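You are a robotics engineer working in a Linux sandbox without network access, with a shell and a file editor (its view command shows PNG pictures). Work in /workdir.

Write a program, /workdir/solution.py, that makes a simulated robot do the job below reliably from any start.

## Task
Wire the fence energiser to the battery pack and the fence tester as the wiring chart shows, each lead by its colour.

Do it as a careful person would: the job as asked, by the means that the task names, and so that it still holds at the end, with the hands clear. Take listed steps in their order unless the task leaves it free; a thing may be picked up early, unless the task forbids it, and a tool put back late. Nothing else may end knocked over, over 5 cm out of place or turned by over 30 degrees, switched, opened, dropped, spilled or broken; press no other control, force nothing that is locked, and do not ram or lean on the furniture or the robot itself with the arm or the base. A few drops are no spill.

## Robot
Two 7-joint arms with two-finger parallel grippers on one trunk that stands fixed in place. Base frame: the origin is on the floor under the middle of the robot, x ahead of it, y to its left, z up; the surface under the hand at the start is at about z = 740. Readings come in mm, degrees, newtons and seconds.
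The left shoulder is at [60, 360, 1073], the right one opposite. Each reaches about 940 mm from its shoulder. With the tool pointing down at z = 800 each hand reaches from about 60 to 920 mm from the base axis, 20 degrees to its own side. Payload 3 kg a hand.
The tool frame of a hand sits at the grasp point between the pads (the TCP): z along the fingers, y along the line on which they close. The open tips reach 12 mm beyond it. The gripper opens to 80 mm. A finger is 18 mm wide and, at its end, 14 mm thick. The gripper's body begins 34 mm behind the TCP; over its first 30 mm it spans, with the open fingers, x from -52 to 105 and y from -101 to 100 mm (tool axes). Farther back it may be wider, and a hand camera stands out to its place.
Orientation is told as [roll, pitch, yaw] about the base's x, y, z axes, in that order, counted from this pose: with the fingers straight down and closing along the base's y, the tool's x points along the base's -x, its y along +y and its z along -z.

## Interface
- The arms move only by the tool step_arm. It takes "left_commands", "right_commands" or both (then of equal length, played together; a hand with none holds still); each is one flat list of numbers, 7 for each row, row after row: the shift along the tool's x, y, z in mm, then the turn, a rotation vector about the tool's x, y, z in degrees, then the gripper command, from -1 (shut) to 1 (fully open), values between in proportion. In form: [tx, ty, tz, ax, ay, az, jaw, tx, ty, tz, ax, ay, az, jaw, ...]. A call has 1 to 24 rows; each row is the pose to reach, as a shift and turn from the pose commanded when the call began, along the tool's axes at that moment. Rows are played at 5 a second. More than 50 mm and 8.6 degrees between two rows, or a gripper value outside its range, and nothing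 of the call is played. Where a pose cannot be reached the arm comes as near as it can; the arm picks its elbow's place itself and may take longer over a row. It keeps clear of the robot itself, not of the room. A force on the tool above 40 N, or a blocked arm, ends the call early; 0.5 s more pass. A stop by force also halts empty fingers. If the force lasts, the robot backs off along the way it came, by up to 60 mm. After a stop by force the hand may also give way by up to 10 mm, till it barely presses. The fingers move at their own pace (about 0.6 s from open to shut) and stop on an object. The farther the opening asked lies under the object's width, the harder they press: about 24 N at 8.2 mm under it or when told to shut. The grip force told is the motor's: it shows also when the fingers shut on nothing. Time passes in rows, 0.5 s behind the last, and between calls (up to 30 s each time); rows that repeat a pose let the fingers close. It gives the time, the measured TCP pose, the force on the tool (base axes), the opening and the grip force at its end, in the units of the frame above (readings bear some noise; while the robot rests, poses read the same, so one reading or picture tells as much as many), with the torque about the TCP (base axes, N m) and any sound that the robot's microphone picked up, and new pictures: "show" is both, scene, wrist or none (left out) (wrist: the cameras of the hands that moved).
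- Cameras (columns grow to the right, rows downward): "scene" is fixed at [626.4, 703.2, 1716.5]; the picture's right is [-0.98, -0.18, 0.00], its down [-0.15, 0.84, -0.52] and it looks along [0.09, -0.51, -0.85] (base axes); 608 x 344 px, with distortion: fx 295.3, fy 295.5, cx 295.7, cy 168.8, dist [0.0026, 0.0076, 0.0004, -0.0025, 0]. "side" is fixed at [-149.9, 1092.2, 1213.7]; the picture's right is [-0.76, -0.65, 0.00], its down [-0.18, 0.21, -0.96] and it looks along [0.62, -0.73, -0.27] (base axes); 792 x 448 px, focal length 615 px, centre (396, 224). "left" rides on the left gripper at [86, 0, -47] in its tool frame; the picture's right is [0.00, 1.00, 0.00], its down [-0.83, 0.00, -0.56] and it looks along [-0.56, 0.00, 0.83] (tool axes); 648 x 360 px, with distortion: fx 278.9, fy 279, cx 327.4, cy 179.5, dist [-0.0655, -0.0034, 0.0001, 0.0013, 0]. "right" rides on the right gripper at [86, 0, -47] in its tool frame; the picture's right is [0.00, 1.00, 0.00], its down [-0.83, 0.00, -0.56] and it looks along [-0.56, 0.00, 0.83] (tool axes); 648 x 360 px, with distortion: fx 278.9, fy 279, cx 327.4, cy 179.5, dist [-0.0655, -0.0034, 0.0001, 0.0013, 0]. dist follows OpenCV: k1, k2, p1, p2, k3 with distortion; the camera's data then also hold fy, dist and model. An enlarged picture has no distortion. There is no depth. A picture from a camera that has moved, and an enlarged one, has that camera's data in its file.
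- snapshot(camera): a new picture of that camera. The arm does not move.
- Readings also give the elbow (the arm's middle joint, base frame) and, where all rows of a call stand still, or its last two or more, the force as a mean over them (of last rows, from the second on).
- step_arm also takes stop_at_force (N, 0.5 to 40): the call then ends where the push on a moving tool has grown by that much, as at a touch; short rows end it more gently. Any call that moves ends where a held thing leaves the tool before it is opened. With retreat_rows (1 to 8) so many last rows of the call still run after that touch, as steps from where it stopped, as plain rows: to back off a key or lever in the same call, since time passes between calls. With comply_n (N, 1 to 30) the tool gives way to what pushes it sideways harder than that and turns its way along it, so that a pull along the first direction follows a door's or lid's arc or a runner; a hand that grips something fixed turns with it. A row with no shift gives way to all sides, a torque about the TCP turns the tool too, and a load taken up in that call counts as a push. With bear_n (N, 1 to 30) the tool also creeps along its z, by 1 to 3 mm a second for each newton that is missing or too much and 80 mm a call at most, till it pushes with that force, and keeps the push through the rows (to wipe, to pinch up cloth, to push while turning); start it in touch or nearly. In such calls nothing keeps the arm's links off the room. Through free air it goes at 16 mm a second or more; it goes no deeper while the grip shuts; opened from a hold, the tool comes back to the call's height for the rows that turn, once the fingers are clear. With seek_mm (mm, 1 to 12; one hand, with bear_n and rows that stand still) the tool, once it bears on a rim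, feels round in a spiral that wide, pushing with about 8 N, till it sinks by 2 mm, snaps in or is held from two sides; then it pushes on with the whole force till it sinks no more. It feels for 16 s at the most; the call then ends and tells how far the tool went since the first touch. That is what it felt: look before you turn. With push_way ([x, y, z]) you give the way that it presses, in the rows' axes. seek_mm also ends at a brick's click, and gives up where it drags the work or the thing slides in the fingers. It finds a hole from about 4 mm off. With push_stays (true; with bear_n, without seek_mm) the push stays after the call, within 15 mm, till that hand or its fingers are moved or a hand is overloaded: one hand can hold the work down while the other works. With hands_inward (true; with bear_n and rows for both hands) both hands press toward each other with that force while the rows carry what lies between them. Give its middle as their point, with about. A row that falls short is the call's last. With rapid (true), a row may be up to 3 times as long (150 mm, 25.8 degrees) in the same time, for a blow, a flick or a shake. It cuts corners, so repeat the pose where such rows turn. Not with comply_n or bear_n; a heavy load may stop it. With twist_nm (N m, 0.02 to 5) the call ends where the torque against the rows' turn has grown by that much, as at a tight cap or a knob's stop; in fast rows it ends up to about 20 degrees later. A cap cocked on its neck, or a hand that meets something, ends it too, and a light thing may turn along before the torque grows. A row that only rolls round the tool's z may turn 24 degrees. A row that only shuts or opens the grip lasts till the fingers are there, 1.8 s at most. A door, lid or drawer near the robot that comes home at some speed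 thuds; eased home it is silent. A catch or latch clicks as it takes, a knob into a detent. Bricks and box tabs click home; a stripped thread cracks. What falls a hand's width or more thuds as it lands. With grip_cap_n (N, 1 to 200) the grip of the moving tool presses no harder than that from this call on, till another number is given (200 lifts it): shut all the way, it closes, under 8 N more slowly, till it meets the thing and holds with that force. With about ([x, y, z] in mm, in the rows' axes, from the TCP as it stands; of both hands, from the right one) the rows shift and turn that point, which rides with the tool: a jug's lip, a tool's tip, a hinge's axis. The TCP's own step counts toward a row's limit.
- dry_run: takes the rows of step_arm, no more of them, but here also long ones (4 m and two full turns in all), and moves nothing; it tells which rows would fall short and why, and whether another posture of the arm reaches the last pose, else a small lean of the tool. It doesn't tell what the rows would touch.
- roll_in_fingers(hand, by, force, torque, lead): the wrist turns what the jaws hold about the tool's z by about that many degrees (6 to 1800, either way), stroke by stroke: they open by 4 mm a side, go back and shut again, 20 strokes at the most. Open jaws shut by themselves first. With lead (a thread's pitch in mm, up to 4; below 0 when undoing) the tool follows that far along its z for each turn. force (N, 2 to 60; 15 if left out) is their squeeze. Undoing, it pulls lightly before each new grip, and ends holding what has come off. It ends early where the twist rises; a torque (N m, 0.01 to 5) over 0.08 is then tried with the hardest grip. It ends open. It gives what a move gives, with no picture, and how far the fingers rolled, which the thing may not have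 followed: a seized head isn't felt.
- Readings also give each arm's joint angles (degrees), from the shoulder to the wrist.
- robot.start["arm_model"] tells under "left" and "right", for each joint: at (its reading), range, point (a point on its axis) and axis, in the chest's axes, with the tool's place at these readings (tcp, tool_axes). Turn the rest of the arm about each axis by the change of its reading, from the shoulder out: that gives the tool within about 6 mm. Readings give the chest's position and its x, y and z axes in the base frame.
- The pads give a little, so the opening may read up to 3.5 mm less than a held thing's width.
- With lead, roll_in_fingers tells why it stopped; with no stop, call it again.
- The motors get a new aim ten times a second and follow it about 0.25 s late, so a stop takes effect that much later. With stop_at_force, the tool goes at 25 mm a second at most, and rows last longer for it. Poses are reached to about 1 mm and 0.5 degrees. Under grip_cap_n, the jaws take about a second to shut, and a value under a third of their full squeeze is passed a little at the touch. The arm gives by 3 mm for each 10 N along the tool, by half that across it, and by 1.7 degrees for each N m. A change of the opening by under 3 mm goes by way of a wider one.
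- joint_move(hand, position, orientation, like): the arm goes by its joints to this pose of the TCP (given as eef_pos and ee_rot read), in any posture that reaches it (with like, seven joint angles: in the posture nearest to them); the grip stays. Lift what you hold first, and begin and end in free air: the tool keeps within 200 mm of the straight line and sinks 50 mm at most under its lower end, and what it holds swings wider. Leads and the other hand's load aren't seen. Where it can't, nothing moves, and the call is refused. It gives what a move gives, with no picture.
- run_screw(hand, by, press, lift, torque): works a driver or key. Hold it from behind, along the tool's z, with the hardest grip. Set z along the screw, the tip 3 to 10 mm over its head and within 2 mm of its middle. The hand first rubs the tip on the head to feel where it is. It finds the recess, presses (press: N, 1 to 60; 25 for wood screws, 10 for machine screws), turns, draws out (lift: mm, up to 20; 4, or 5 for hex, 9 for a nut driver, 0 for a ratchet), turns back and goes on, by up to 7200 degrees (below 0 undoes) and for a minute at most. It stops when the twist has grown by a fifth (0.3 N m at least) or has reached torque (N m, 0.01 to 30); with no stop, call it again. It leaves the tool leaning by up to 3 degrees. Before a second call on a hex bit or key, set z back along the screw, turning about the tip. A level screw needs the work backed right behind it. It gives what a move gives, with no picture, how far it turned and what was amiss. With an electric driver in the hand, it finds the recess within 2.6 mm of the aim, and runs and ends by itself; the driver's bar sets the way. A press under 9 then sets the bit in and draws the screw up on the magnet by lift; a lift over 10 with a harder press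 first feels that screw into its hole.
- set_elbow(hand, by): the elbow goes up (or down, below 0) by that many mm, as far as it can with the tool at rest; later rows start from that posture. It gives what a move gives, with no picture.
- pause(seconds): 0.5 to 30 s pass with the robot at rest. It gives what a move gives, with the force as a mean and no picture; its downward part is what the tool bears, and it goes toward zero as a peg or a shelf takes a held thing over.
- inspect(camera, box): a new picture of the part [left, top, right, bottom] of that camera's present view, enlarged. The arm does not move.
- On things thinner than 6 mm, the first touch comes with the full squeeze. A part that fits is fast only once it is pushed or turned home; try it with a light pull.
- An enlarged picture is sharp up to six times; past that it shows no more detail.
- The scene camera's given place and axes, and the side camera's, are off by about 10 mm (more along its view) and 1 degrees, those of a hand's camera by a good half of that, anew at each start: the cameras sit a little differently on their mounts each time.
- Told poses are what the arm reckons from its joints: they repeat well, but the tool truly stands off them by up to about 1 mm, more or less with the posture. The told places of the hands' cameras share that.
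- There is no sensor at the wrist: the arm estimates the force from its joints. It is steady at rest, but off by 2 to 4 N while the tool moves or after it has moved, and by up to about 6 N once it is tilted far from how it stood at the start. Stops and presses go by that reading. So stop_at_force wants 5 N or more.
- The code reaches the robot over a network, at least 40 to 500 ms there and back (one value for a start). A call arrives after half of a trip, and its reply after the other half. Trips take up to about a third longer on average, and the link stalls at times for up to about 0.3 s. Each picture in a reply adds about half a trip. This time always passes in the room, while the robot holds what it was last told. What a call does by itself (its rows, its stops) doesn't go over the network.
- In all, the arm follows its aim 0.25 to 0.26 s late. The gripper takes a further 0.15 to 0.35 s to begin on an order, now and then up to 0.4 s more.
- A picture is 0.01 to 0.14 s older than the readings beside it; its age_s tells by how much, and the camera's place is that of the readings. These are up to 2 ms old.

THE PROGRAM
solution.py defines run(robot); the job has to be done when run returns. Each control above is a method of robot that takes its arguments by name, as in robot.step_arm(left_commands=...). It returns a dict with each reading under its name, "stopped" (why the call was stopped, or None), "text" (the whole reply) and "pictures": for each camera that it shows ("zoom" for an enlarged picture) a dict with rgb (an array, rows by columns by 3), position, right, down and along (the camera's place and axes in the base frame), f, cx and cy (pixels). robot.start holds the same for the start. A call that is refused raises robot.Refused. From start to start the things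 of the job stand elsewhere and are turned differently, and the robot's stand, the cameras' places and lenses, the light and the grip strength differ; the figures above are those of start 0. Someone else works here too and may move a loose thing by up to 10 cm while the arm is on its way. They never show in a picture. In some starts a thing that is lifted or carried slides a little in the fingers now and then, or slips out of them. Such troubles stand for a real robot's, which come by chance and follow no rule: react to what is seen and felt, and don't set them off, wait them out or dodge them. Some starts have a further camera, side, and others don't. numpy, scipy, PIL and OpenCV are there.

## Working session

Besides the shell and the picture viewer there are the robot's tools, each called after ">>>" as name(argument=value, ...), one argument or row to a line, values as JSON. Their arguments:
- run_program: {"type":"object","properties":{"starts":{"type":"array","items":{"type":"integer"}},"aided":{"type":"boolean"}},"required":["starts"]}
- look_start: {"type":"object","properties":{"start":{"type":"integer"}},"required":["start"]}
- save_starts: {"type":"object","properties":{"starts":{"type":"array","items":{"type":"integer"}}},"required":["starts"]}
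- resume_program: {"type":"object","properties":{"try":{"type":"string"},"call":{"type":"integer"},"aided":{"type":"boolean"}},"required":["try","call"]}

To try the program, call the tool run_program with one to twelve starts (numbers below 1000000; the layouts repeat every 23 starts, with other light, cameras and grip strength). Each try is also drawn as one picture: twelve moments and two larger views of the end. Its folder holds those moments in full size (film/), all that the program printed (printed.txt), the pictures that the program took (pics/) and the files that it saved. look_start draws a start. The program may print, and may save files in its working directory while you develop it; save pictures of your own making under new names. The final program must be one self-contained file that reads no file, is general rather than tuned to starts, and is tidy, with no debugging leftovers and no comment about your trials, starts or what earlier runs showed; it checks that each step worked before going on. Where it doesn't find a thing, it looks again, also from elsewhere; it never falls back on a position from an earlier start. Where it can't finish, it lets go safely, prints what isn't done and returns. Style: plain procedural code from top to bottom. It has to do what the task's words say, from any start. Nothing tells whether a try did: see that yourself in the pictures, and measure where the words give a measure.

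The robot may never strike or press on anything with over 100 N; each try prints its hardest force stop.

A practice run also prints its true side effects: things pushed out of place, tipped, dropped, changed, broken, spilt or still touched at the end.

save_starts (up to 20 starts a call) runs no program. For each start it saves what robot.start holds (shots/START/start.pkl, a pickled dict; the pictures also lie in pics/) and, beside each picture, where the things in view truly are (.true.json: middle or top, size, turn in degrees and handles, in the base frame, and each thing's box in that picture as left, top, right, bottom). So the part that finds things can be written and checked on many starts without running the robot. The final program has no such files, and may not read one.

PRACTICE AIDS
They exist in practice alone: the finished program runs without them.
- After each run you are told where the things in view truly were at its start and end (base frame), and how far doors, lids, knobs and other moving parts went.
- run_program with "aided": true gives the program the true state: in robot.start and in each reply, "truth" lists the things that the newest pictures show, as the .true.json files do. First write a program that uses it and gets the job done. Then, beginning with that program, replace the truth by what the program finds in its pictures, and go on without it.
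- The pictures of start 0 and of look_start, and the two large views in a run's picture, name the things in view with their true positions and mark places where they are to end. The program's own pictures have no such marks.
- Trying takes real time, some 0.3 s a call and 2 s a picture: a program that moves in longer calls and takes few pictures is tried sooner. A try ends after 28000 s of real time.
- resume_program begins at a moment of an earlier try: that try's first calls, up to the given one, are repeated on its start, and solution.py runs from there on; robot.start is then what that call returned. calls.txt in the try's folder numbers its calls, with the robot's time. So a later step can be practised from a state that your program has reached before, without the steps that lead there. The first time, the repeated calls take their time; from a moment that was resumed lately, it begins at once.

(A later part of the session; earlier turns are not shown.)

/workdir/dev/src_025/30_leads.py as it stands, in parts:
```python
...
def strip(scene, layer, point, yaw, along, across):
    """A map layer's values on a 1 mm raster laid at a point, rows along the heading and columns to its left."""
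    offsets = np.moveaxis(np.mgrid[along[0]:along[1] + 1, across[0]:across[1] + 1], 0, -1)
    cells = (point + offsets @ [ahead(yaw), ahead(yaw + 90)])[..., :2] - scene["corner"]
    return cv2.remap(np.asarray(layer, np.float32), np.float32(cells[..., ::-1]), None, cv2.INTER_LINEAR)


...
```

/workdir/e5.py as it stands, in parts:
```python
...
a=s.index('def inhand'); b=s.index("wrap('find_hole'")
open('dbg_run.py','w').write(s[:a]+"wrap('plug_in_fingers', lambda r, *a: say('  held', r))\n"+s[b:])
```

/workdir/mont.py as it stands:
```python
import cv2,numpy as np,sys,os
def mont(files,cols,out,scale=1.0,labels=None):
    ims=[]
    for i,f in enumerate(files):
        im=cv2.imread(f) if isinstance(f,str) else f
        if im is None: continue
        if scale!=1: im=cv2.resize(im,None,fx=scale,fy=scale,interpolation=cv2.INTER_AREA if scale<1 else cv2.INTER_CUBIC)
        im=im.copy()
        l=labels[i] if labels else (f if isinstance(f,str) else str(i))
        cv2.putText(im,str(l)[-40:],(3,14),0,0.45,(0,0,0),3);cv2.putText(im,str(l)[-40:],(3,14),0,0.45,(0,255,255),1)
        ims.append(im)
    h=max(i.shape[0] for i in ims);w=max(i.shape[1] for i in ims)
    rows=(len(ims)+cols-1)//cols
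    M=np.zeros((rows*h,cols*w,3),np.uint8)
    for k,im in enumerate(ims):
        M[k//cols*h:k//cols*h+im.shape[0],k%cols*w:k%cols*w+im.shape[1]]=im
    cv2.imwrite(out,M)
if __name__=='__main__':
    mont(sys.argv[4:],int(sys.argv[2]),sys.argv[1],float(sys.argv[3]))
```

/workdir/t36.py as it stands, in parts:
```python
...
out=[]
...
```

View /workdir/runs/057_start115031/film.png

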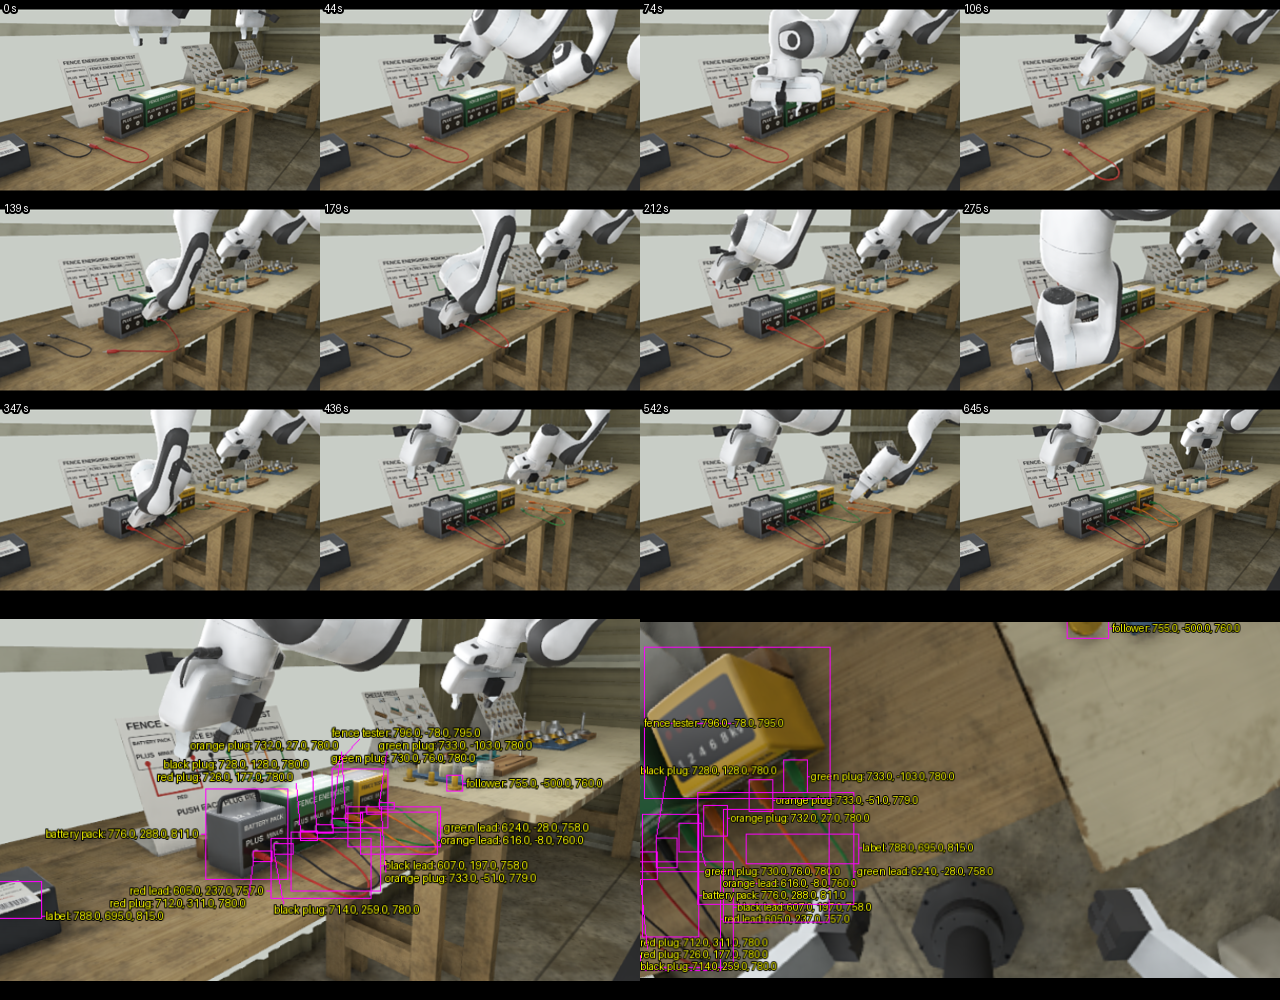

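>>> run_program(
  starts=[230000,230001,230002,230003,230004,230005,230006,230007,230008,230009,230010,230011],
)

```text
start 230000: the program ran to its end; ended at 802 s after 318 calls; force stops 0; side effects: none; picture: runs/058_start230000/film.png
truly, at the start (base frame, mm): red lead middle [761.0, 380.0, 743.0]; red plug middle [866.0, 436.0, 746.0], turned -70.0 degrees; red plug middle [889.0, 372.0, 746.0], turned -70.0 degrees; black lead middle [601.0, 591.0, 743.0]; black plug middle [716.0, 546.0, 746.0], turned -127.0 degrees; black plug middle [675.0, 491.0, 746.0], turned -127.0 degrees; green lead middle [752.0, -232.0, 744.0]; green plug middle [865.0, -185.0, 746.0], turned -81.0 degrees; green plug middle [876.0, -252.0, 746.0], turned -81.0 degrees; orange lead middle [657.0, -276.0, 743.0]; orange plug middle [762.0, -210.0, 746.0], turned -74.0 degrees; orange plug middle [781.0, -275.0, 746.0], turned -74.0 degrees; battery pack middle [795.0, 280.0, 811.0], turned -90.0 degrees; fence tester middle [795.0, -80.0, 795.0], turned -90.0 degrees; fence energiser middle [795.0, 100.0, 800.0], turned -90.0 degrees
truly, at the end (base frame, mm): red lead middle [618.0, 247.0, 759.0]; red plug middle [732.0, 306.0, 780.0], turned -90.0 degrees; red plug middle [733.0, 175.0, 780.0], turned -90.0 degrees; black lead middle [617.0, 189.0, 760.0]; black plug middle [732.0, 254.0, 780.0], turned -90.0 degrees; black plug middle [733.0, 126.0, 780.0], turned -90.0 degrees; green lead middle [622.0, -10.0, 758.0]; green plug middle [733.0, 74.0, 780.0], turned -90.0 degrees; green plug middle [733.0, -106.0, 780.0], turned -90.0 degrees; orange lead middle [617.0, -11.0, 759.0]; orange plug middle [733.0, 25.0, 780.0], turned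 -90.0 degrees; orange plug middle [733.0, -54.0, 780.0], turned -90.0 degrees; label middle [788.0, 695.0, 815.0], turned -90.0 degrees; fence tester middle [796.0, -80.0, 795.0], turned -90.0 degrees; battery pack middle [795.0, 280.0, 811.0], turned -90.0 degrees; follower middle [755.0, -500.0, 760.0], turned -90.0 degrees

start 230001: the program ran to its end; ended at 700 s after 251 calls; force stops 0; side effects: none; picture: runs/058_start230001/film.png
truly, at the start (base frame, mm): red lead middle [644.0, 449.0, 743.0]; red plug middle [761.0, 489.0, 746.0], turned -87.0 degrees; red plug middle [764.0, 421.0, 746.0], turned -87.0 degrees; black lead middle [737.0, 633.0, 743.0]; black plug middle [855.0, 596.0, 746.0], turned -123.0 degrees; black plug middle [818.0, 540.0, 746.0], turned -123.0 degrees; green lead middle [575.0, -31.0, 742.0]; green plug middle [697.0, -18.0, 746.0], turned -100.0 degrees; green plug middle [686.0, -84.0, 746.0], turned -100.0 degrees; orange lead middle [580.0, -195.0, 742.0]; orange plug middle [701.0, -171.0, 746.0], turned -94.0 degrees; orange plug middle [696.0, -238.0, 746.0], turned -94.0 degrees; battery pack middle [795.0, 330.0, 811.0], turned -90.0 degrees; fence tester middle [795.0, -30.0, 795.0], turned -90.0 degrees
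truly, at the end (base frame, mm): red lead middle [618.0, 289.0, 759.0]; red plug middle [732.0, 356.0, 780.0], turned -90.0 degrees; red plug middle [733.0, 225.0, 780.0], turned -90.0 degrees; black lead middle [617.0, 239.0, 760.0]; black plug middle [732.0, 304.0, 780.0], turned -90.0 degrees; black plug middle [733.0, 176.0, 780.0], turned -90.0 degrees; green lead middle [622.0, 36.0, 759.0]; green plug middle [733.0, 124.0, 780.0], turned -90.0 degrees; green plug middle [733.0, -56.0, 780.0], turned -90.0 degrees; orange lead middle [616.0, 42.0, 760.0]; orange plug middle [733.0, 75.0, 780.0], turned -90.0 degrees; orange plug middle [733.0, -4.0, 780.0], turned -90.0 degrees; label middle [788.0, 745.0, 815.0], turned -90.0 degrees; battery pack middle [795.0, 330.0, 811.0], turned -90.0 degrees; fence tester middle [796.0, -30.0, 795.0], turned -90.0 degrees; follower middle [755.0, -450.0, 760.0], turned -90.0 degrees

start 230002: the program ran to its end; ended at 733 s after 284 calls; force stops 0; side effects: none; picture: runs/058_start230002/film.png
truly, at the start (base frame, mm): red lead middle [728.0, 384.0, 743.0]; red plug middle [832.0, 448.0, 746.0], turned -71.0 degrees; red plug middle [853.0, 384.0, 746.0], turned -71.0 degrees; black lead middle [763.0, 524.0, 743.0]; black plug middle [866.0, 592.0, 746.0], turned -73.0 degrees; black plug middle [886.0, 527.0, 746.0], turned -73.0 degrees; green lead middle [588.0, -226.0, 743.0]; green plug middle [708.0, -196.0, 746.0], turned -92.0 degrees; green plug middle [705.0, -263.0, 747.0], turned -92.0 degrees; orange lead middle [693.0, -284.0, 743.0]; orange plug middle [787.0, -204.0, 746.0], turned -66.0 degrees; orange plug middle [815.0, -266.0, 746.0], turned -66.0 degrees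; fence tester middle [781.0, -86.0, 795.0], turned -88.0 degrees
truly, at the end (base frame, mm): red lead middle [615.0, 238.0, 759.0]; red plug middle [726.0, 309.0, 780.0], turned -87.0 degrees; red plug middle [733.0, 175.0, 780.0], turned -90.0 degrees; black lead middle [616.0, 186.0, 760.0]; black plug middle [729.0, 257.0, 780.0], turned -86.0 degrees; black plug middle [733.0, 126.0, 780.0], turned -90.0 degrees; green lead middle [623.0, -17.0, 759.0]; green plug middle [733.0, 74.0, 780.0], turned -90.0 degrees; green plug middle [733.0, -111.0, 780.0], turned -91.0 degrees; orange lead middle [617.0, -12.0, 760.0]; orange plug middle [733.0, 25.0, 780.0], turned -90.0 degrees; orange plug middle [733.0, -60.0, 780.0], turned -89.0 degrees; battery pack middle [791.0, 287.0, 811.0], turned -87.0 degrees; label middle [788.0, 695.0, 815.0], turned -90.0 degrees; fence tester middle [796.0, -85.0, 795.0], turned -90.0 degrees; follower middle [755.0, -500.0, 760.0], turned -90.0 degrees

start 230003: the program ran to its end; ended at 570 s after 237 calls; force stops 0; side effects: none; picture: runs/058_start230003/film.png
truly, at the start (base frame, mm): red lead middle [635.0, 371.0, 743.0]; red plug middle [739.0, 439.0, 746.0], turned -73.0 degrees; red plug middle [759.0, 374.0, 746.0], turned -73.0 degrees; black lead middle [587.0, 561.0, 742.0]; black plug middle [710.0, 547.0, 746.0], turned -112.0 degrees; black plug middle [684.0, 485.0, 746.0], turned -112.0 degrees; green lead middle [576.0, -27.0, 742.0]; green plug middle [691.0, -72.0, 746.0], turned -127.0 degrees; green plug middle [650.0, -126.0, 746.0], turned -127.0 degrees; orange lead middle [632.0, -354.0, 743.0]; orange plug middle [728.0, -277.0, 746.0], turned -67.0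 degrees; orange plug middle [754.0, -340.0, 746.0], turned -67.0 degrees; fence tester middle [795.0, -80.0, 795.0], turned -90.0 degrees; battery pack middle [795.0, 280.0, 811.0], turned -90.0 degrees; fence energiser middle [795.0, 100.0, 800.0], turned -90.0 degrees
truly, at the end (base frame, mm): red lead middle [618.0, 238.0, 759.0]; red plug middle [732.0, 305.0, 780.0], turned -90.0 degrees; red plug middle [733.0, 175.0, 780.0], turned -90.0 degrees; black lead middle [617.0, 189.0, 760.0]; black plug middle [733.0, 253.0, 779.0], turned -90.0 degrees; black plug middle [733.0, 126.0, 780.0], turned -90.0 degrees; green lead middle [622.0, -15.0, 759.0]; green plug middle [733.0, 74.0, 780.0], turned -90.0 degrees; green plug middle [733.0, -106.0, 780.0], turned -90.0 degrees; orange lead middle [616.0, -10.0, 760.0]; orange plug middle [733.0, 25.0, 780.0], turned -90.0 degrees; orange plug middle [733.0, -54.0, 779.0], turned -90.0 degrees; label middle [788.0, 695.0, 815.0], turned -90.0 degrees; battery pack middle [796.0, 279.0, 811.0], turned -90.0 degrees; fence tester middle [796.0, -80.0, 795.0], turned -90.0 degrees; follower middle [755.0, -500.0, 760.0], turned -90.0 degrees

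start 230004: the program ran to its end; ended at 808 s after 336 calls; force stops 0; side effects: none; picture: runs/058_start230004/film.png
truly, at the start (base frame, mm): red lead middle [810.0, 470.0, 743.0]; red plug middle [925.0, 428.0, 746.0], turned -126.0 degrees; red plug middle [887.0, 371.0, 746.0], turned -127.0 degrees; black lead middle [745.0, 483.0, 745.0]; black plug middle [868.0, 491.0, 747.0], turned -100.0 degrees; black plug middle [854.0, 426.0, 747.0], turned -102.0 degrees; green lead middle [800.0, -208.0, 745.0]; green plug middle [917.0, -188.0, 746.0], turned -101.0 degrees; green plug middle [918.0, -257.0, 746.0], turned -98.0 degrees; orange lead middle [728.0, -193.0, 743.0]; orange plug middle [852.0, -208.0, 746.0], turned -109.0 degrees; orange plug middle [824.0, -268.0, 746.0], turned -110.0 degrees; fence tester middle [795.0, -80.0, 795.0], turned -90.0 degrees; battery pack middle [777.0, 285.0, 811.0], turned -84.0 degrees; fence energiser middle [795.0, 100.0, 800.0], turned -90.0 degrees
truly, at the end (base frame, mm): red lead middle [608.0, 225.0, 760.0]; red plug middle [712.0, 304.0, 780.0], turned -84.0 degrees; red plug middle [733.0, 175.0, 780.0], turned -90.0 degrees; black lead middle [611.0, 178.0, 758.0]; black plug middle [717.0, 252.0, 780.0], turned -83.0 degrees; black plug middle [733.0, 126.0, 780.0], turned -90.0 degrees; green lead middle [622.0, -15.0, 759.0]; green plug middle [733.0, 74.0, 780.0], turned -90.0 degrees; green plug middle [733.0, -106.0, 780.0], turned -90.0 degrees; orange lead middle [617.0, -8.0, 760.0]; orange plug middle [733.0, 25.0, 780.0], turned -90.0 degrees; orange plug middle [733.0, -54.0, 780.0], turned -90.0 degrees; battery pack middle [777.0, 285.0, 811.0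], turned -84.0 degrees; label middle [788.0, 695.0, 815.0], turned -90.0 degrees; fence tester middle [796.0, -80.0, 795.0], turned -90.0 degrees; follower middle [755.0, -500.0, 760.0], turned -90.0 degrees

start 230005: the program ran to its end; ended at 602 s after 251 calls; force stops 0; side effects: none; picture: runs/058_start230005/film.png
truly, at the start (base frame, mm): red lead middle [793.0, 427.0, 743.0]; red plug middle [908.0, 473.0, 746.0], turned -84.0 degrees; red plug middle [915.0, 405.0, 746.0], turned -84.0 degrees; black lead middle [639.0, 552.0, 743.0]; black plug middle [762.0, 563.0, 746.0], turned -101.0 degrees; black plug middle [750.0, 497.0, 746.0], turned -101.0 degrees; green lead middle [600.0, -283.0, 744.0]; green plug middle [685.0, -189.0, 746.0], turned -55.0 degrees; green plug middle [713.0, -244.0, 747.0], turned -60.0 degrees; orange lead middle [687.0, -323.0, 743.0]; orange plug middle [797.0, -268.0, 746.0], turned -80.0 degrees; orange plug middle [810.0, -335.0, 746.0], turned -79.0 degrees; fence tester middle [795.0, -80.0, 795.0], turned -90.0 degrees; battery pack middle [793.0, 281.0, 811.0], turned -91.0 degrees; fence energiser middle [795.0, 100.0, 800.0], turned -90.0 degrees
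truly, at the end (base frame, mm): red lead middle [618.0, 237.0, 759.0]; red plug middle [731.0, 308.0, 780.0], turned -91.0 degrees; red plug middle [733.0, 175.0, 780.0], turned -90.0 degrees; black lead middle [617.0, 192.0, 760.0]; black plug middle [730.0, 256.0, 780.0], turned -91.0 degrees; black plug middle [733.0, 126.0, 780.0], turned -90.0 degrees; green lead middle [622.0, -14.0, 759.0]; green plug middle [733.0, 73.0, 780.0], turned -90.0 degrees; green plug middle [733.0, -106.0, 780.0], turned -90.0 degrees; orange lead middle [616.0, -13.0, 760.0]; orange plug middle [733.0, 25.0, 780.0], turned -90.0 degrees; orange plug middle [733.0, -54.0, 780.0], turned -90.0 degrees; label middle [788.0, 695.0, 815.0], turned -90.0 degrees; battery pack middle [794.0, 281.0, 811.0], turned -91.0 degrees; fence tester middle [796.0, -80.0, 795.0], turned -90.0 degrees; follower middle [755.0, -500.0, 760.0], turned -90.0 degrees

start 230006: the program ran to its end; ended at 768 s after 303 calls; force stops 0; side effects: none; picture: runs/058_start230006/film.png
truly, at the start (base frame, mm): red lead middle [786.0, 408.0, 743.0]; red plug middle [892.0, 472.0, 746.0], turned -75.0 degrees; red plug middle [909.0, 406.0, 746.0], turned -75.0 degrees; black lead middle [656.0, 459.0, 743.0]; black plug middle [775.0, 493.0, 746.0], turned -90.0 degrees; black plug middle [775.0, 425.0, 747.0], turned -90.0 degrees; green lead middle [785.0, -210.0, 743.0]; green plug middle [908.0, -201.0, 746.0], turned -102.0 degrees; green plug middle [894.0, -267.0, 746.0], turned -102.0 degrees; orange lead middle [625.0, -345.0, 743.0]; orange plug middle [737.0, -293.0, 746.0], turned -81.0 degrees; orange plug middle [748.0, -360.0, 746.0], turned -81.0 degrees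; battery pack middle [780.0, 281.0, 811.0], turned -91.0 degrees; fence energiser middle [795.0, 100.0, 800.0], turned -90.0 degrees; fence tester middle [795.0, -80.0, 795.0], turned -90.0 degrees
truly, at the end (base frame, mm): red lead middle [611.0, 233.0, 759.0]; red plug middle [717.0, 308.0, 780.0], turned -91.0 degrees; red plug middle [733.0, 175.0, 780.0], turned -90.0 degrees; black lead middle [610.0, 186.0, 758.0]; black plug middle [717.0, 256.0, 780.0], turned -91.0 degrees; black plug middle [733.0, 126.0, 780.0], turned -90.0 degrees; green lead middle [622.0, -13.0, 759.0]; green plug middle [733.0, 74.0, 780.0], turned -90.0 degrees; green plug middle [733.0, -106.0, 780.0], turned -90.0 degrees; orange lead middle [617.0, -7.0, 760.0]; orange plug middle [733.0, 25.0, 780.0], turned -90.0 degrees; orange plug middle [733.0, -54.0, 780.0], turned -90.0 degrees; battery pack middle [780.0, 281.0, 811.0], turned -91.0 degrees; label middle [788.0, 695.0, 815.0], turned -90.0 degrees; fence tester middle [796.0, -80.0, 795.0], turned -90.0 degrees; follower middle [755.0, -500.0, 760.0], turned -90.0 degrees

start 230007: the program ran to its end; ended at 763 s after 315 calls; force stops 0; side effects: none; picture: runs/058_start230007/film.png
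truly, at the start (base frame, mm): red lead middle [596.0, 438.0, 743.0]; red plug middle [719.0, 452.0, 746.0], turned -99.0 degrees; red plug middle [708.0, 385.0, 746.0], turned -99.0 degrees; black lead middle [700.0, 462.0, 744.0]; black plug middle [821.0, 485.0, 746.0], turned -94.0 degrees; black plug middle [816.0, 416.0, 746.0], turned -94.0 degrees; green lead middle [657.0, -191.0, 743.0]; green plug middle [780.0, -175.0, 746.0], turned -99.0 degrees; green plug middle [769.0, -242.0, 746.0], turned -99.0 degrees; orange lead middle [811.0, -349.0, 743.0]; orange plug middle [916.0, -284.0, 746.0], turned -74.0 degrees; orange plug middle [935.0, -349.0, 746.0], turned -74.0 degrees; fence tester middle [776.0, -85.0, 795.0], turned -94.0 degrees
truly, at the end (base frame, mm): red lead middle [615.0, 235.0, 759.0]; red plug middle [727.0, 309.0, 779.0], turned -89.0 degrees; red plug middle [733.0, 175.0, 780.0], turned -90.0 degrees; black lead middle [616.0, 190.0, 758.0]; black plug middle [728.0, 257.0, 780.0], turned -89.0 degrees; black plug middle [733.0, 126.0, 780.0], turned -90.0 degrees; green lead middle [619.0, -10.0, 759.0]; green plug middle [733.0, 74.0, 780.0], turned -90.0 degrees; green plug middle [726.0, -108.0, 780.0], turned -95.0 degrees; orange lead middle [615.0, -17.0, 760.0]; orange plug middle [733.0, 25.0, 780.0], turned -90.0 degrees; orange plug middle [730.0, -57.0, 780.0], turned -93.0 degrees; label middle [788.0, 695.0, 815.0], turned -90.0 degrees; fence tester middle [791.0, -88.0, 795.0], turned -95.0 degrees; battery pack middle [790.0, 284.0, 811.0], turned -89.0 degrees; follower middle [755.0, -500.0, 760.0], turned -90.0 degrees

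start 230008: the program ran to its end; ended at 873 s after 380 calls; force stops 0; side effects: none; picture: runs/058_start230008/film.png
truly, at the start (base frame, mm): red lead middle [633.0, 397.0, 743.0]; red plug middle [746.0, 448.0, 746.0], turned -82.0 degrees; red plug middle [755.0, 380.0, 746.0], turned -82.0 degrees; black lead middle [795.0, 498.0, 743.0]; black plug middle [894.0, 561.0, 746.0], turned -65.0 degrees; black plug middle [923.0, 500.0, 746.0], turned -65.0 degrees; green lead middle [757.0, -172.0, 746.0]; green plug middle [887.0, -175.0, 746.0], turned -126.0 degrees; green plug middle [847.0, -230.0, 746.0], turned -126.0 degrees; orange lead middle [602.0, -261.0, 743.0]; orange plug middle [711.0, -204.0, 746.0], turned -78.0 degrees; orange plug middle [725.0, -270.0, 746.0], turned -78.0 degrees; fence tester middle [789.0, -79.0, 795.0], turned -90.0 degrees; battery pack middle [776.0, 288.0, 811.0], turned -88.0 degrees; fence energiser middle [789.0, 104.0, 800.0], turned -88.0 degrees; label middle [788.0, 695.0, 815.0], turned -90.0 degrees
truly, at the end (base frame, mm): red lead middle [606.0, 237.0, 758.0]; red plug middle [712.0, 312.0, 780.0], turned -88.0 degrees; red plug middle [727.0, 178.0, 780.0], turned -89.0 degrees; black lead middle [607.0, 197.0, 758.0]; black plug middle [713.0, 260.0, 780.0], turned -88.0 degrees; black plug middle [729.0, 129.0, 780.0], turned -89.0 degrees; green lead middle [624.0, -28.0, 758.0]; green plug middle [730.0, 77.0, 780.0], turned -89.0 degrees; green plug middle [733.0, -103.0, 780.0], turned -90.0 degrees; orange lead middle [615.0, -8.0, 760.0]; orange plug middle [731.0, 28.0, 780.0], turned -89.0 degrees; orange plug middle [733.0, -51.0, 780.0], turned -90.0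 degrees; battery pack middle [776.0, 288.0, 811.0], turned -88.0 degrees; label middle [788.0, 695.0, 815.0], turned -90.0 degrees; fence tester middle [796.0, -77.0, 795.0], turned -90.0 degrees; follower middle [755.0, -500.0, 760.0], turned -90.0 degrees

start 230009: the program ran to its end; ended at 711 s after 282 calls; force stops 0; side effects: none; picture: runs/058_start230009/film.png
truly, at the start (base frame, mm): red lead middle [636.0, 401.0, 744.0]; red plug middle [750.0, 448.0, 747.0], turned -81.0 degrees; red plug middle [757.0, 381.0, 746.0], turned -84.0 degrees; black lead middle [745.0, 451.0, 743.0]; black plug middle [856.0, 504.0, 746.0], turned -80.0 degrees; black plug middle [868.0, 437.0, 746.0], turned -81.0 degrees; green lead middle [784.0, -224.0, 743.0]; green plug middle [892.0, -163.0, 746.0], turned -76.0 degrees; green plug middle [908.0, -228.0, 746.0], turned -76.0 degrees; orange lead middle [715.0, -387.0, 743.0]; orange plug middle [791.0, -290.0, 746.0], turned -54.0 degrees; orange plug middle [831.0, -345.0, 746.0], turned -54.0 degrees; fence tester middle [795.0, -80.0, 795.0], turned -90.0 degrees; battery pack middle [795.0, 280.0, 811.0], turned -90.0 degrees; fence energiser middle [795.0, 100.0, 800.0], turned -90.0 degrees
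truly, at the end (base frame, mm): red lead middle [618.0, 240.0, 759.0]; red plug middle [732.0, 306.0, 780.0], turned -90.0 degrees; red plug middle [733.0, 175.0, 780.0], turned -90.0 degrees; black lead middle [617.0, 186.0, 760.0]; black plug middle [732.0, 254.0, 780.0], turned -90.0 degrees; black plug middle [733.0, 126.0, 780.0], turned -90.0 degrees; green lead middle [622.0, -13.0, 759.0]; green plug middle [733.0, 74.0, 780.0], turned -90.0 degrees; green plug middle [733.0, -106.0, 780.0], turned -90.0 degrees; orange lead middle [616.0, -12.0, 760.0]; orange plug middle [733.0, 25.0, 780.0], turned -90.0 degrees; orange plug middle [733.0, -54.0, 780.0], turned -90.0 degrees; label middle [788.0, 695.0, 815.0], turned -90.0 degrees; battery pack middle [795.0, 280.0, 811.0], turned -90.0 degrees; fence tester middle [796.0, -80.0, 795.0], turned -90.0 degrees; follower middle [755.0, -500.0, 760.0], turned -90.0 degrees

start 230010: the program ran to its end; ended at 833 s after 356 calls; force stops 0; side effects: none; picture: runs/058_start230010/film.png
truly, at the start (base frame, mm): red lead middle [756.0, 447.0, 746.0]; red plug middle [884.0, 458.0, 746.0], turned -116.0 degrees; red plug middle [855.0, 397.0, 746.0], turned -116.0 degrees; black lead middle [586.0, 421.0, 742.0]; black plug middle [694.0, 481.0, 746.0], turned -77.0 degrees; black plug middle [710.0, 415.0, 746.0], turned -77.0 degrees; green lead middle [632.0, -214.0, 743.0]; green plug middle [748.0, -170.0, 746.0], turned -85.0 degrees; green plug middle [754.0, -238.0, 746.0], turned -85.0 degrees; orange lead middle [773.0, -356.0, 743.0]; orange plug middle [846.0, -256.0, 746.0], turned -53.0 degrees; orange plug middle [888.0, -310.0, 746.0], turned -53.0 degrees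; fence tester middle [795.0, -80.0, 795.0], turned -90.0 degrees; fence energiser middle [795.0, 100.0, 800.0], turned -90.0 degrees
truly, at the end (base frame, mm): red lead middle [620.0, 218.0, 757.0]; red plug middle [727.0, 306.0, 780.0], turned -88.0 degrees; red plug middle [733.0, 175.0, 780.0], turned -90.0 degrees; black lead middle [616.0, 183.0, 759.0]; black plug middle [729.0, 254.0, 780.0], turned -89.0 degrees; black plug middle [733.0, 126.0, 780.0], turned -90.0 degrees; green lead middle [622.0, -13.0, 759.0]; green plug middle [733.0, 74.0, 780.0], turned -90.0 degrees; green plug middle [733.0, -106.0, 780.0], turned -90.0 degrees; orange lead middle [616.0, -14.0, 760.0]; orange plug middle [733.0, 25.0, 780.0], turned -90.0 degrees; orange plug middle [733.0, -54.0, 780.0], turned -90.0 degrees; label middle [788.0, 695.0, 815.0], turned -90.0 degrees; battery pack middle [791.0, 281.0, 811.0], turned -88.0 degrees; fence tester middle [796.0, -80.0, 795.0], turned -90.0 degrees; follower middle [755.0, -500.0, 760.0], turned -90.0 degrees

start 230011: the program ran to its end; ended at 658 s after 272 calls; force stops 0; side effects: none; picture: runs/058_start230011/film.png
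truly, at the start (base frame, mm): red lead middle [777.0, 394.0, 743.0]; red plug middle [882.0, 461.0, 746.0], turned -73.0 degrees; red plug middle [901.0, 395.0, 746.0], turned -73.0 degrees; black lead middle [596.0, 561.0, 743.0]; black plug middle [718.0, 541.0, 746.0], turned -115.0 degrees; black plug middle [689.0, 480.0, 746.0], turned -115.0 degrees; green lead middle [631.0, -213.0, 743.0]; green plug middle [751.0, -181.0, 746.0], turned -91.0 degrees; green plug middle [750.0, -249.0, 746.0], turned -91.0 degrees; orange lead middle [728.0, -322.0, 743.0]; orange plug middle [839.0, -269.0, 746.0], turned -80.0 degrees; orange plug middle [851.0, -336.0, 746.0], turned -80.0 degrees; battery pack middle [795.0, 280.0, 811.0], turned -90.0 degrees; fence tester middle [795.0, -80.0, 795.0], turned -90.0 degrees; fence energiser middle [795.0, 100.0, 800.0], turned -90.0 degrees
truly, at the end (base frame, mm): red lead middle [618.0, 238.0, 759.0]; red plug middle [732.0, 305.0, 780.0], turned -90.0 degrees; red plug middle [733.0, 175.0, 780.0], turned -90.0 degrees; black lead middle [617.0, 189.0, 760.0]; black plug middle [732.0, 253.0, 780.0], turned -90.0 degrees; black plug middle [733.0, 126.0, 780.0], turned -90.0 degrees; green lead middle [622.0, -15.0, 759.0]; green plug middle [733.0, 73.0, 780.0], turned -90.0 degrees; green plug middle [733.0, -106.0, 780.0], turned -90.0 degrees; orange lead middle [616.0, -14.0, 760.0]; orange plug middle [733.0, 25.0, 780.0], turned -90.0 degrees; orange plug middle [733.0, -54.0, 780.0], turned -91.0 degrees; label middle [788.0, 695.0, 815.0], turned -90.0 degrees; battery pack middle [795.0, 280.0, 811.0], turned -90.0 degrees; fence tester middle [796.0, -80.0, 795.0], turned -90.0 degrees; follower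 middle [755.0, -500.0, 760.0], turned -90.0 degrees
```

```bash
cd /workdir && wc -c runs/058_*/printed.txt | tail -1; cmp solution.py dev/final_057.py && echo same; cat steps.py; for d in runs/057_* runs/058_*; do echo -n "$(basename $d): "; python steps.py $d 2>&1 | tr '\n' ' ' | cut -c1-260; echo; done; ls runs/058_start230008; sed -n 40,75p runs/058_start230008/calls.txt | cut -c1-220
```

```text
0 total
same
import sys,glob
for d in sorted(sum([glob.glob(f'runs/{a}') for a in sys.argv[1:]],[])):
    R=[l.split() for l in open(d+'/calls.txt')]; R=[(int(r[0]),float(r[1]),r[3]) for r in R]
    J=[i for i,r in enumerate(R) if r[2]=='joint_move'][2:]+[len(R)]
    out=[]
    for a,b in zip(J,J[1:]):
        seg=R[a:b]; D=[i for i,r in enumerate(seg) if r[2]=='dry_run']
        if not D: out.append(f'{seg[0][0]}:idle'); continue
        seg=seg[D[-1]:]; S=[i for i,r in enumerate(seg) if r[2]=='snapshot']
        if len(S)<2: out.append('?'); continue
        dt=lambda i,j:[round(seg[k][1]-seg[k-1][1],1) for k in range(i+1,j)]
        out.append(f'{seg[S[0]][0]}:{dt(S[0],S[1])}'+(f'+{len(dt(S[1],S[2]))}' if len(S)>3 else ''))
    print(d); print('  '+'\n  '.join(out))
057_start115012: 
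057_start115013: 
057_start115014: 
057_start115015: 
057_start115016: 
057_start115017: 
057_start115018: 
057_start115019: 
057_start115020: 
057_start115021: 
057_start115022: 
057_start115031: 
058_start230000: 
058_start230001: 
058_start230002: 
058_start230003: 
058_start230004: 
058_start230005: 
058_start230006: 
058_start230007: 
058_start230008: 
058_start230009: 
058_start230010: 
058_start230011: 
calls.txt
film
film.png
pics
printed.txt
solution.py
40 98.5 s snapshot
41 99.6 s joint_move
42 101.7 s step_arm
43 101.8 s snapshot
44 102.4 s dry_run
45 105.4 s step_arm
46 109.7 s step_arm
47 109.8 s snapshot
48 113.3 s step_arm
49 114.7 s step_arm
50 118.9 s step_arm
51 120.8 s step_arm
52 120.9 s snapshot
53 125.4 s step_arm
54 128.6 s step_arm
55 130.7 s step_arm
56 132.1 s step_arm
57 134.1 s step_arm
58 135.4 s step_arm
59 137.6 s step_arm
60 137.7 s snapshot
61 144.8 s step_arm
62 144.9 s snapshot
63 145.8 s joint_move
64 147.9 s step_arm
65 148.0 s snapshot
66 148.7 s dry_run
67 150.9 s step_arm
68 155.2 s step_arm
69 155.3 s snapshot
70 158.9 s step_arm
71 160.4 s step_arm
72 165.1 s step_arm
73 167.1 s step_arm
74 167.2 s snapshot
75 171.5 s step_arm
```

View /workdir/runs/058_start230008/film.png

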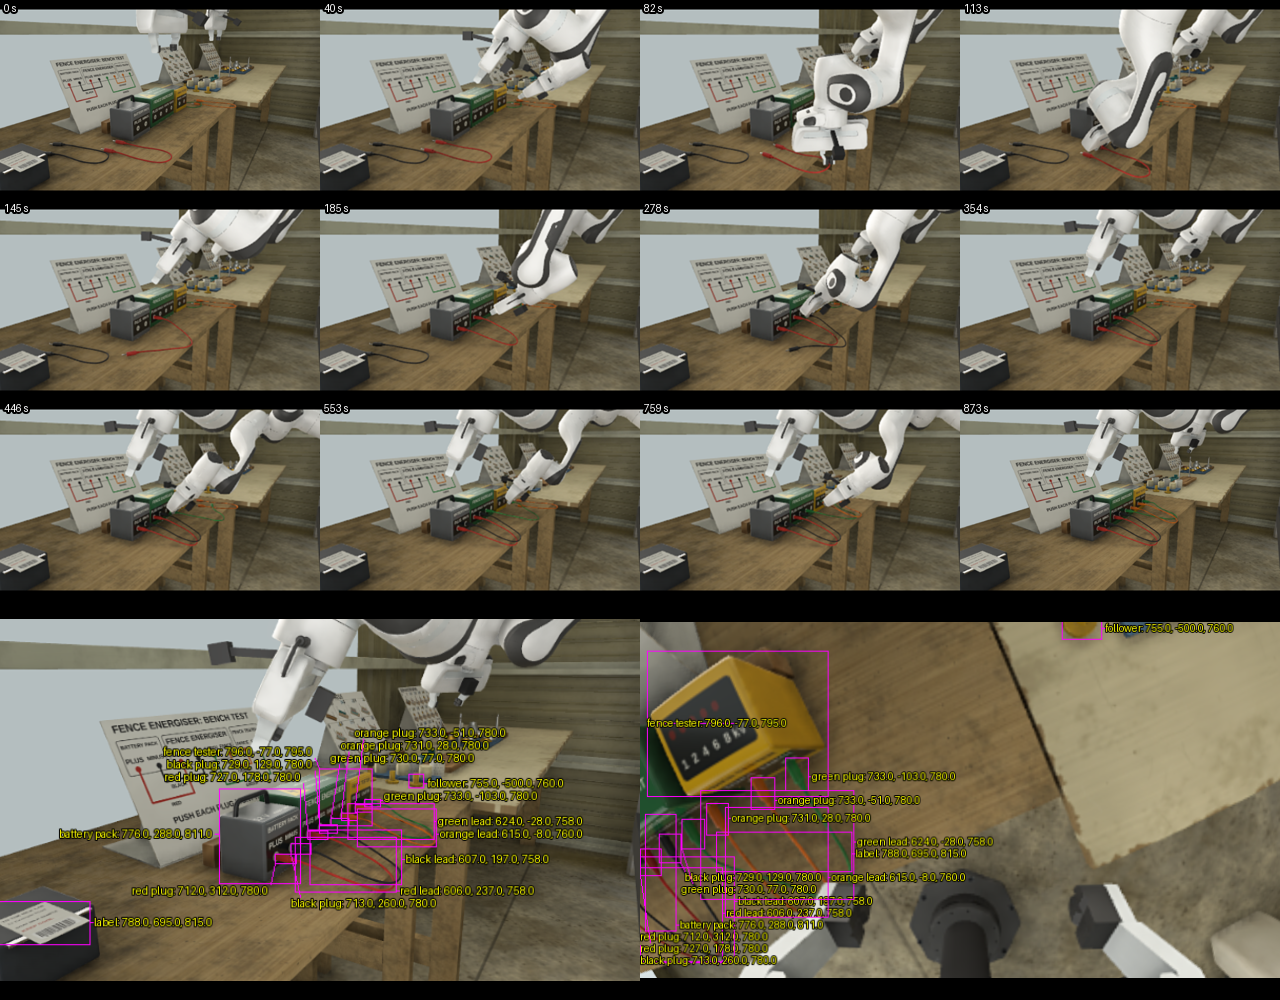

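```bash
cd /workdir && python steps.py '057_*' '058_*' > v/steps.txt; python - <<'EOF'
import re
txt=open('/workdir/v/steps.txt').read()
for blk in txt.split('runs/')[1:]:
    L=blk.strip().split('\n'); name=L[0]; out=[]
    for l in L[1:]:
        l=l.strip()
        if 'idle' in l: out.append('i'); continue
        if l=='?': out.append('?'); continue
        m=re.match(r'(\d+):\[(.*)\](?:\+(\d+))?',l)
        n=len(m[2].split(','))
        out.append(f'{m[1]}:P{n}+{m[3]}' if m[3] else f't{n}')
    print(name,' '.join(out))
EOF
```

```text
057_start115012 t7 t7 63:P5+8 t7 104:P4+9 128:P4+16 159:P4+8 185:P4+7 t7 224:P4+7 t7 263:P4+7 285:P5+7
057_start115013 t7 46:P4+8 69:P5+8 t7 110:P5+8 134:P5+8 161:P4+7 t7 200:P4+55 270:P4+8 t7 310:P4+7 332:P5+10
057_start115014 t7 t7 63:P5+7 t7 103:P5+7 t7 143:P4+7 165:P5+7 191:P4+7 213:P4+7 t7 252:P4+7 274:P5+7
057_start115015 t7 46:P4+8 69:P5+8 93:P5+8 117:P4+8 143:P4+7 165:P4+8 188:P5+7 t7 228:P4+9
057_start115016 t7 46:P5+8 70:P5+8 t8 112:P4+7 134:P5+8 t8 179:P4+7 t7 218:P4+8 t7 258:P4+8 281:P5+8
057_start115017 29:P4+7 51:P4+7 73:P5+7 96:P4+7 t7 t7 155:P5+8 t7 196:P4+8 t7 236:P4+8 259:P5+8
057_start115018 29:P5+7 52:P5+7 t8 93:P4+7 115:P4+7 t7 157:P4+8 180:P4+8 203:P5+8 227:P5+8
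057_start115019 29:P4+7 51:P5+7 t7 91:P5+8 115:P5+7 141:P4+7 163:P4+7 t7 202:P5+8 226:P5+7
057_start115020 t7 46:P4+11 72:P4+8 t4 t7 126:P4+7 148:P5+8 175:P5+7 198:P5+7 t8 239:P5+7 262:P5+9
057_start115021 29:P4+8 t7 69:P5+8 t8 111:P5+11 138:P5+8 t8 183:P4+7 205:P4+10 230:P5+8 t7 271:P4+10
057_start115022 t8 47:P4+8 70:P4+8 t7 110:P5+8 134:P4+8 t7 177:P4+7 199:P4+7 221:P5+7 t7 261:P4+9
057_start115031 t8 47:P4+8 70:P4+8 t8 111:P6+8 136:P5+9 t8 182:P4+7 204:P5+8 228:P4+7 250:P5+7
058_start230000 t7 46:P4+7 68:P5+7 91:P5+7 114:P4+7 t8 157:P5+8 t7 t7 t7 232:P4+8 255:P4+9 t7 296:P5+8
058_start230001 t7 46:P4+11 72:P4+9 t7 113:P5+7 136:P4+8 162:P5+7 185:P4+7 207:P4+7 229:P6+7
058_start230002 t7 46:P4+7 68:P5+7 t7 108:P5+7 131:P6+7 158:P4+7 t7 197:P5+8 t8 239:P4+7 261:P5+9
058_start230003 t8 47:P4+8 70:P4+7 92:P5+8 116:P4+11 145:P4+8 168:P4+8 191:P5+8 215:P5+8
058_start230004 t7 t7 63:P4+7 85:P5+7 t7 125:P4+7 147:P4+11 t7 t7 210:P4+9 t7 251:P4+9 t7 292:P4+7 314:P5+8
058_start230005 t7 46:P4+7 68:P5+8 92:P5+8 116:P4+8 142:P6+8 167:P4+7 189:P5+7 t7 229:P5+8
058_start230006 t7 t7 63:P5+7 t7 103:P4+7 t8 143:P4+8 166:P5+8 t7 210:P4+7 232:P4+11 258:P5+7 281:P5+8
058_start230007 t7 t8 64:P4+7 t7 t7 120:P4+7 142:P4+7 164:P6+8 t7 209:P4+7 231:P4+7 253:P5+7 t7 293:P5+8
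058_start230008 t8 47:P4+7 69:P4+7 t8 109:P5+7 132:P5+7 t8 176:P5+9 201:P5+55 t7 289:P4+14 328:P4+9 352:P4+15
058_start230009 29:P5+8 t7 70:P4+7 t7 109:P4+7 131:P5+7 t7 174:P4+7 196:P4+7 218:P5+10 t7 261:P5+7
058_start230010 t4 ? i t8 81:P5+11 t7 t8 143:P4+7 ? i 186:P4+7 208:P5+7 t7 251:P4+7 273:P4+7 295:P5+7 t7 335:P5+7
058_start230011 t7 46:P4+7 68:P5+7 91:P5+7 114:P4+8 140:P4+7 t7 179:P4+12 206:P5+11 t7 250:P5+8
```

```bash
cd /workdir && cat seq2.py; ls runs/057_start115013/pics | grep png | tr '\n' ' '; echo; grep -n snapshot runs/057_start115013/calls.txt | awk '{print NR":"$1}' | tr '\n' ' '; echo; grep -n snapshot runs/058_start230008/calls.txt | awk '{print NR":"$1}' | tr '\n' ' '
```

```text
import sys,cv2,glob
from mont import mont
ims=[];names=[]
for a in sys.argv[1:]:
    if 'start' in a: d=a; continue
    ims.append(cv2.imread(glob.glob(f'runs/{d}/pics/{int(a):03d}_*.png')[0])); names.append(d[-3:]+':'+a)
mont(ims,4,'v/a.png',0.7,names)
000_left.png 000_right.png 000_scene.png 000_side.png 004_left.png 006_left.png 009_left.png 011_left.png 015_right.png 017_right.png 020_right.png 022_right.png 025_left.png 028_left.png 031_left.png 037_left.png 048_left.png 051_left.png 054_left.png 059_left.png 066_left.png 077_left.png 080_left.png 083_left.png 088_left.png 095_left.png 106_left.png 108_left.png 111_left.png 116_left.png 126_left.png 128_left.png 132_left.png 136_left.png 143_left.png 154_left.png 156_left.png 159_left.png 164_left.png 170_left.png 180_left.png 184_right.png 186_right.png 189_right.png 194_right.png 199_right.png 208_right.png 210_right.png 213_right.png 218_right.png 227_right.png 229_right.png 232_right.png 236_right.png 242_right.png 302_right.png 304_right.png 307_right.png 311_right.png 316_right.png 326_right.png 328_right.png 331_right.png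 336_right.png 344_right.png 346_right.png 349_right.png 354_right.png 359_right.png 367_right.png 370_right.png 373_right.png 377_right.png 383_right.png 395_right.png 398_left.png 401_right.png 
1:3:3 2:5:5 3:7:7 4:9:9 5:12:12 6:14:14 7:16:16 8:18:18 9:20:20 10:22:22 11:25:25 12:29:29 13:37:37 14:39:39 15:42:42 16:46:46 17:51:51 18:60:60 19:62:62 20:65:65 21:69:69 22:75:75 23:84:84 24:86:86 25:89:89 26:93:93 27:101:101 28:103:103 29:106:106 30:110:110 31:116:116 32:125:125 33:127:127 34:130:130 35:134:134 36:140:140 37:149:149 38:152:152 39:154:154 40:157:157 41:161:161 42:166:166 43:174:174 44:176:176 45:179:179 46:183:183 47:191:191 48:193:193 49:196:196 50:200:200 51:205:205 52:261:261 53:263:263 54:266:266 55:270:270 56:275:275 57:284:284 58:286:286 59:289:289 60:293:293 61:301:301 62:303:303 63:306:306 64:310:310 65:315:315 66:323:323 67:325:325 68:328:328 69:332:332 70:338:338 71:349:349 72:352:352 73:355:355 
1:3:3 2:5:5 3:7:7 4:9:9 5:12:12 6:14:14 7:16:16 8:18:18 9:20:20 10:22:22 11:25:25 12:29:29 13:38:38 14:40:40 15:43:43 16:47:47 17:52:52 18:60:60 19:62:62 20:65:65 21:69:69 22:74:74 23:82:82 24:84:84 25:87:87 26:91:91 27:100:100 28:102:102 29:105:105 30:109:109 31:115:115 32:123:123 33:125:125 34:128:128 35:132:132 36:138:138 37:146:146 38:149:149 39:151:151 40:154:154 41:158:158 42:167:167 43:169:169 44:172:172 45:176:176 46:182:182 47:192:192 48:194:194 49:197:197 50:201:201 51:207:207 52:263:263 53:265:265 54:268:268 55:272:272 56:280:280 57:282:282 58:285:285 59:289:289 60:294:294 61:309:309 62:319:319 63:321:321 64:324:324 65:328:328 66:333:333 67:343:343 68:345:345 69:348:348 70:352:352 71:357:357 72:373:373 73:376:376 74:379:379 
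```

```bash
cd /workdir && python - <<'EOF'
import glob,cv2,os,numpy as np
rows=[]
for d in ('057_start115013','058_start230008'):
    F=sorted(glob.glob(f'runs/{d}/pics/*.png'))[4:]
    ims=[]
    for k in ((50,51,56) if '013' in d else (50,51,60)):
        im=cv2.imread(F[k-1]); c=im[60:360,177:477]; c=cv2.resize(c,None,fx=1.8,fy=1.8,interpolation=cv2.INTER_CUBIC)
        cv2.putText(c,d[-6:]+' '+os.path.basename(F[k-1]),(5,20),0,0.6,(0,255,255),2); ims.append(c)
    rows.append(np.hstack(ims))
cv2.imwrite('v/a.png',np.vstack(rows))
EOF
```

```text
(no output)
```

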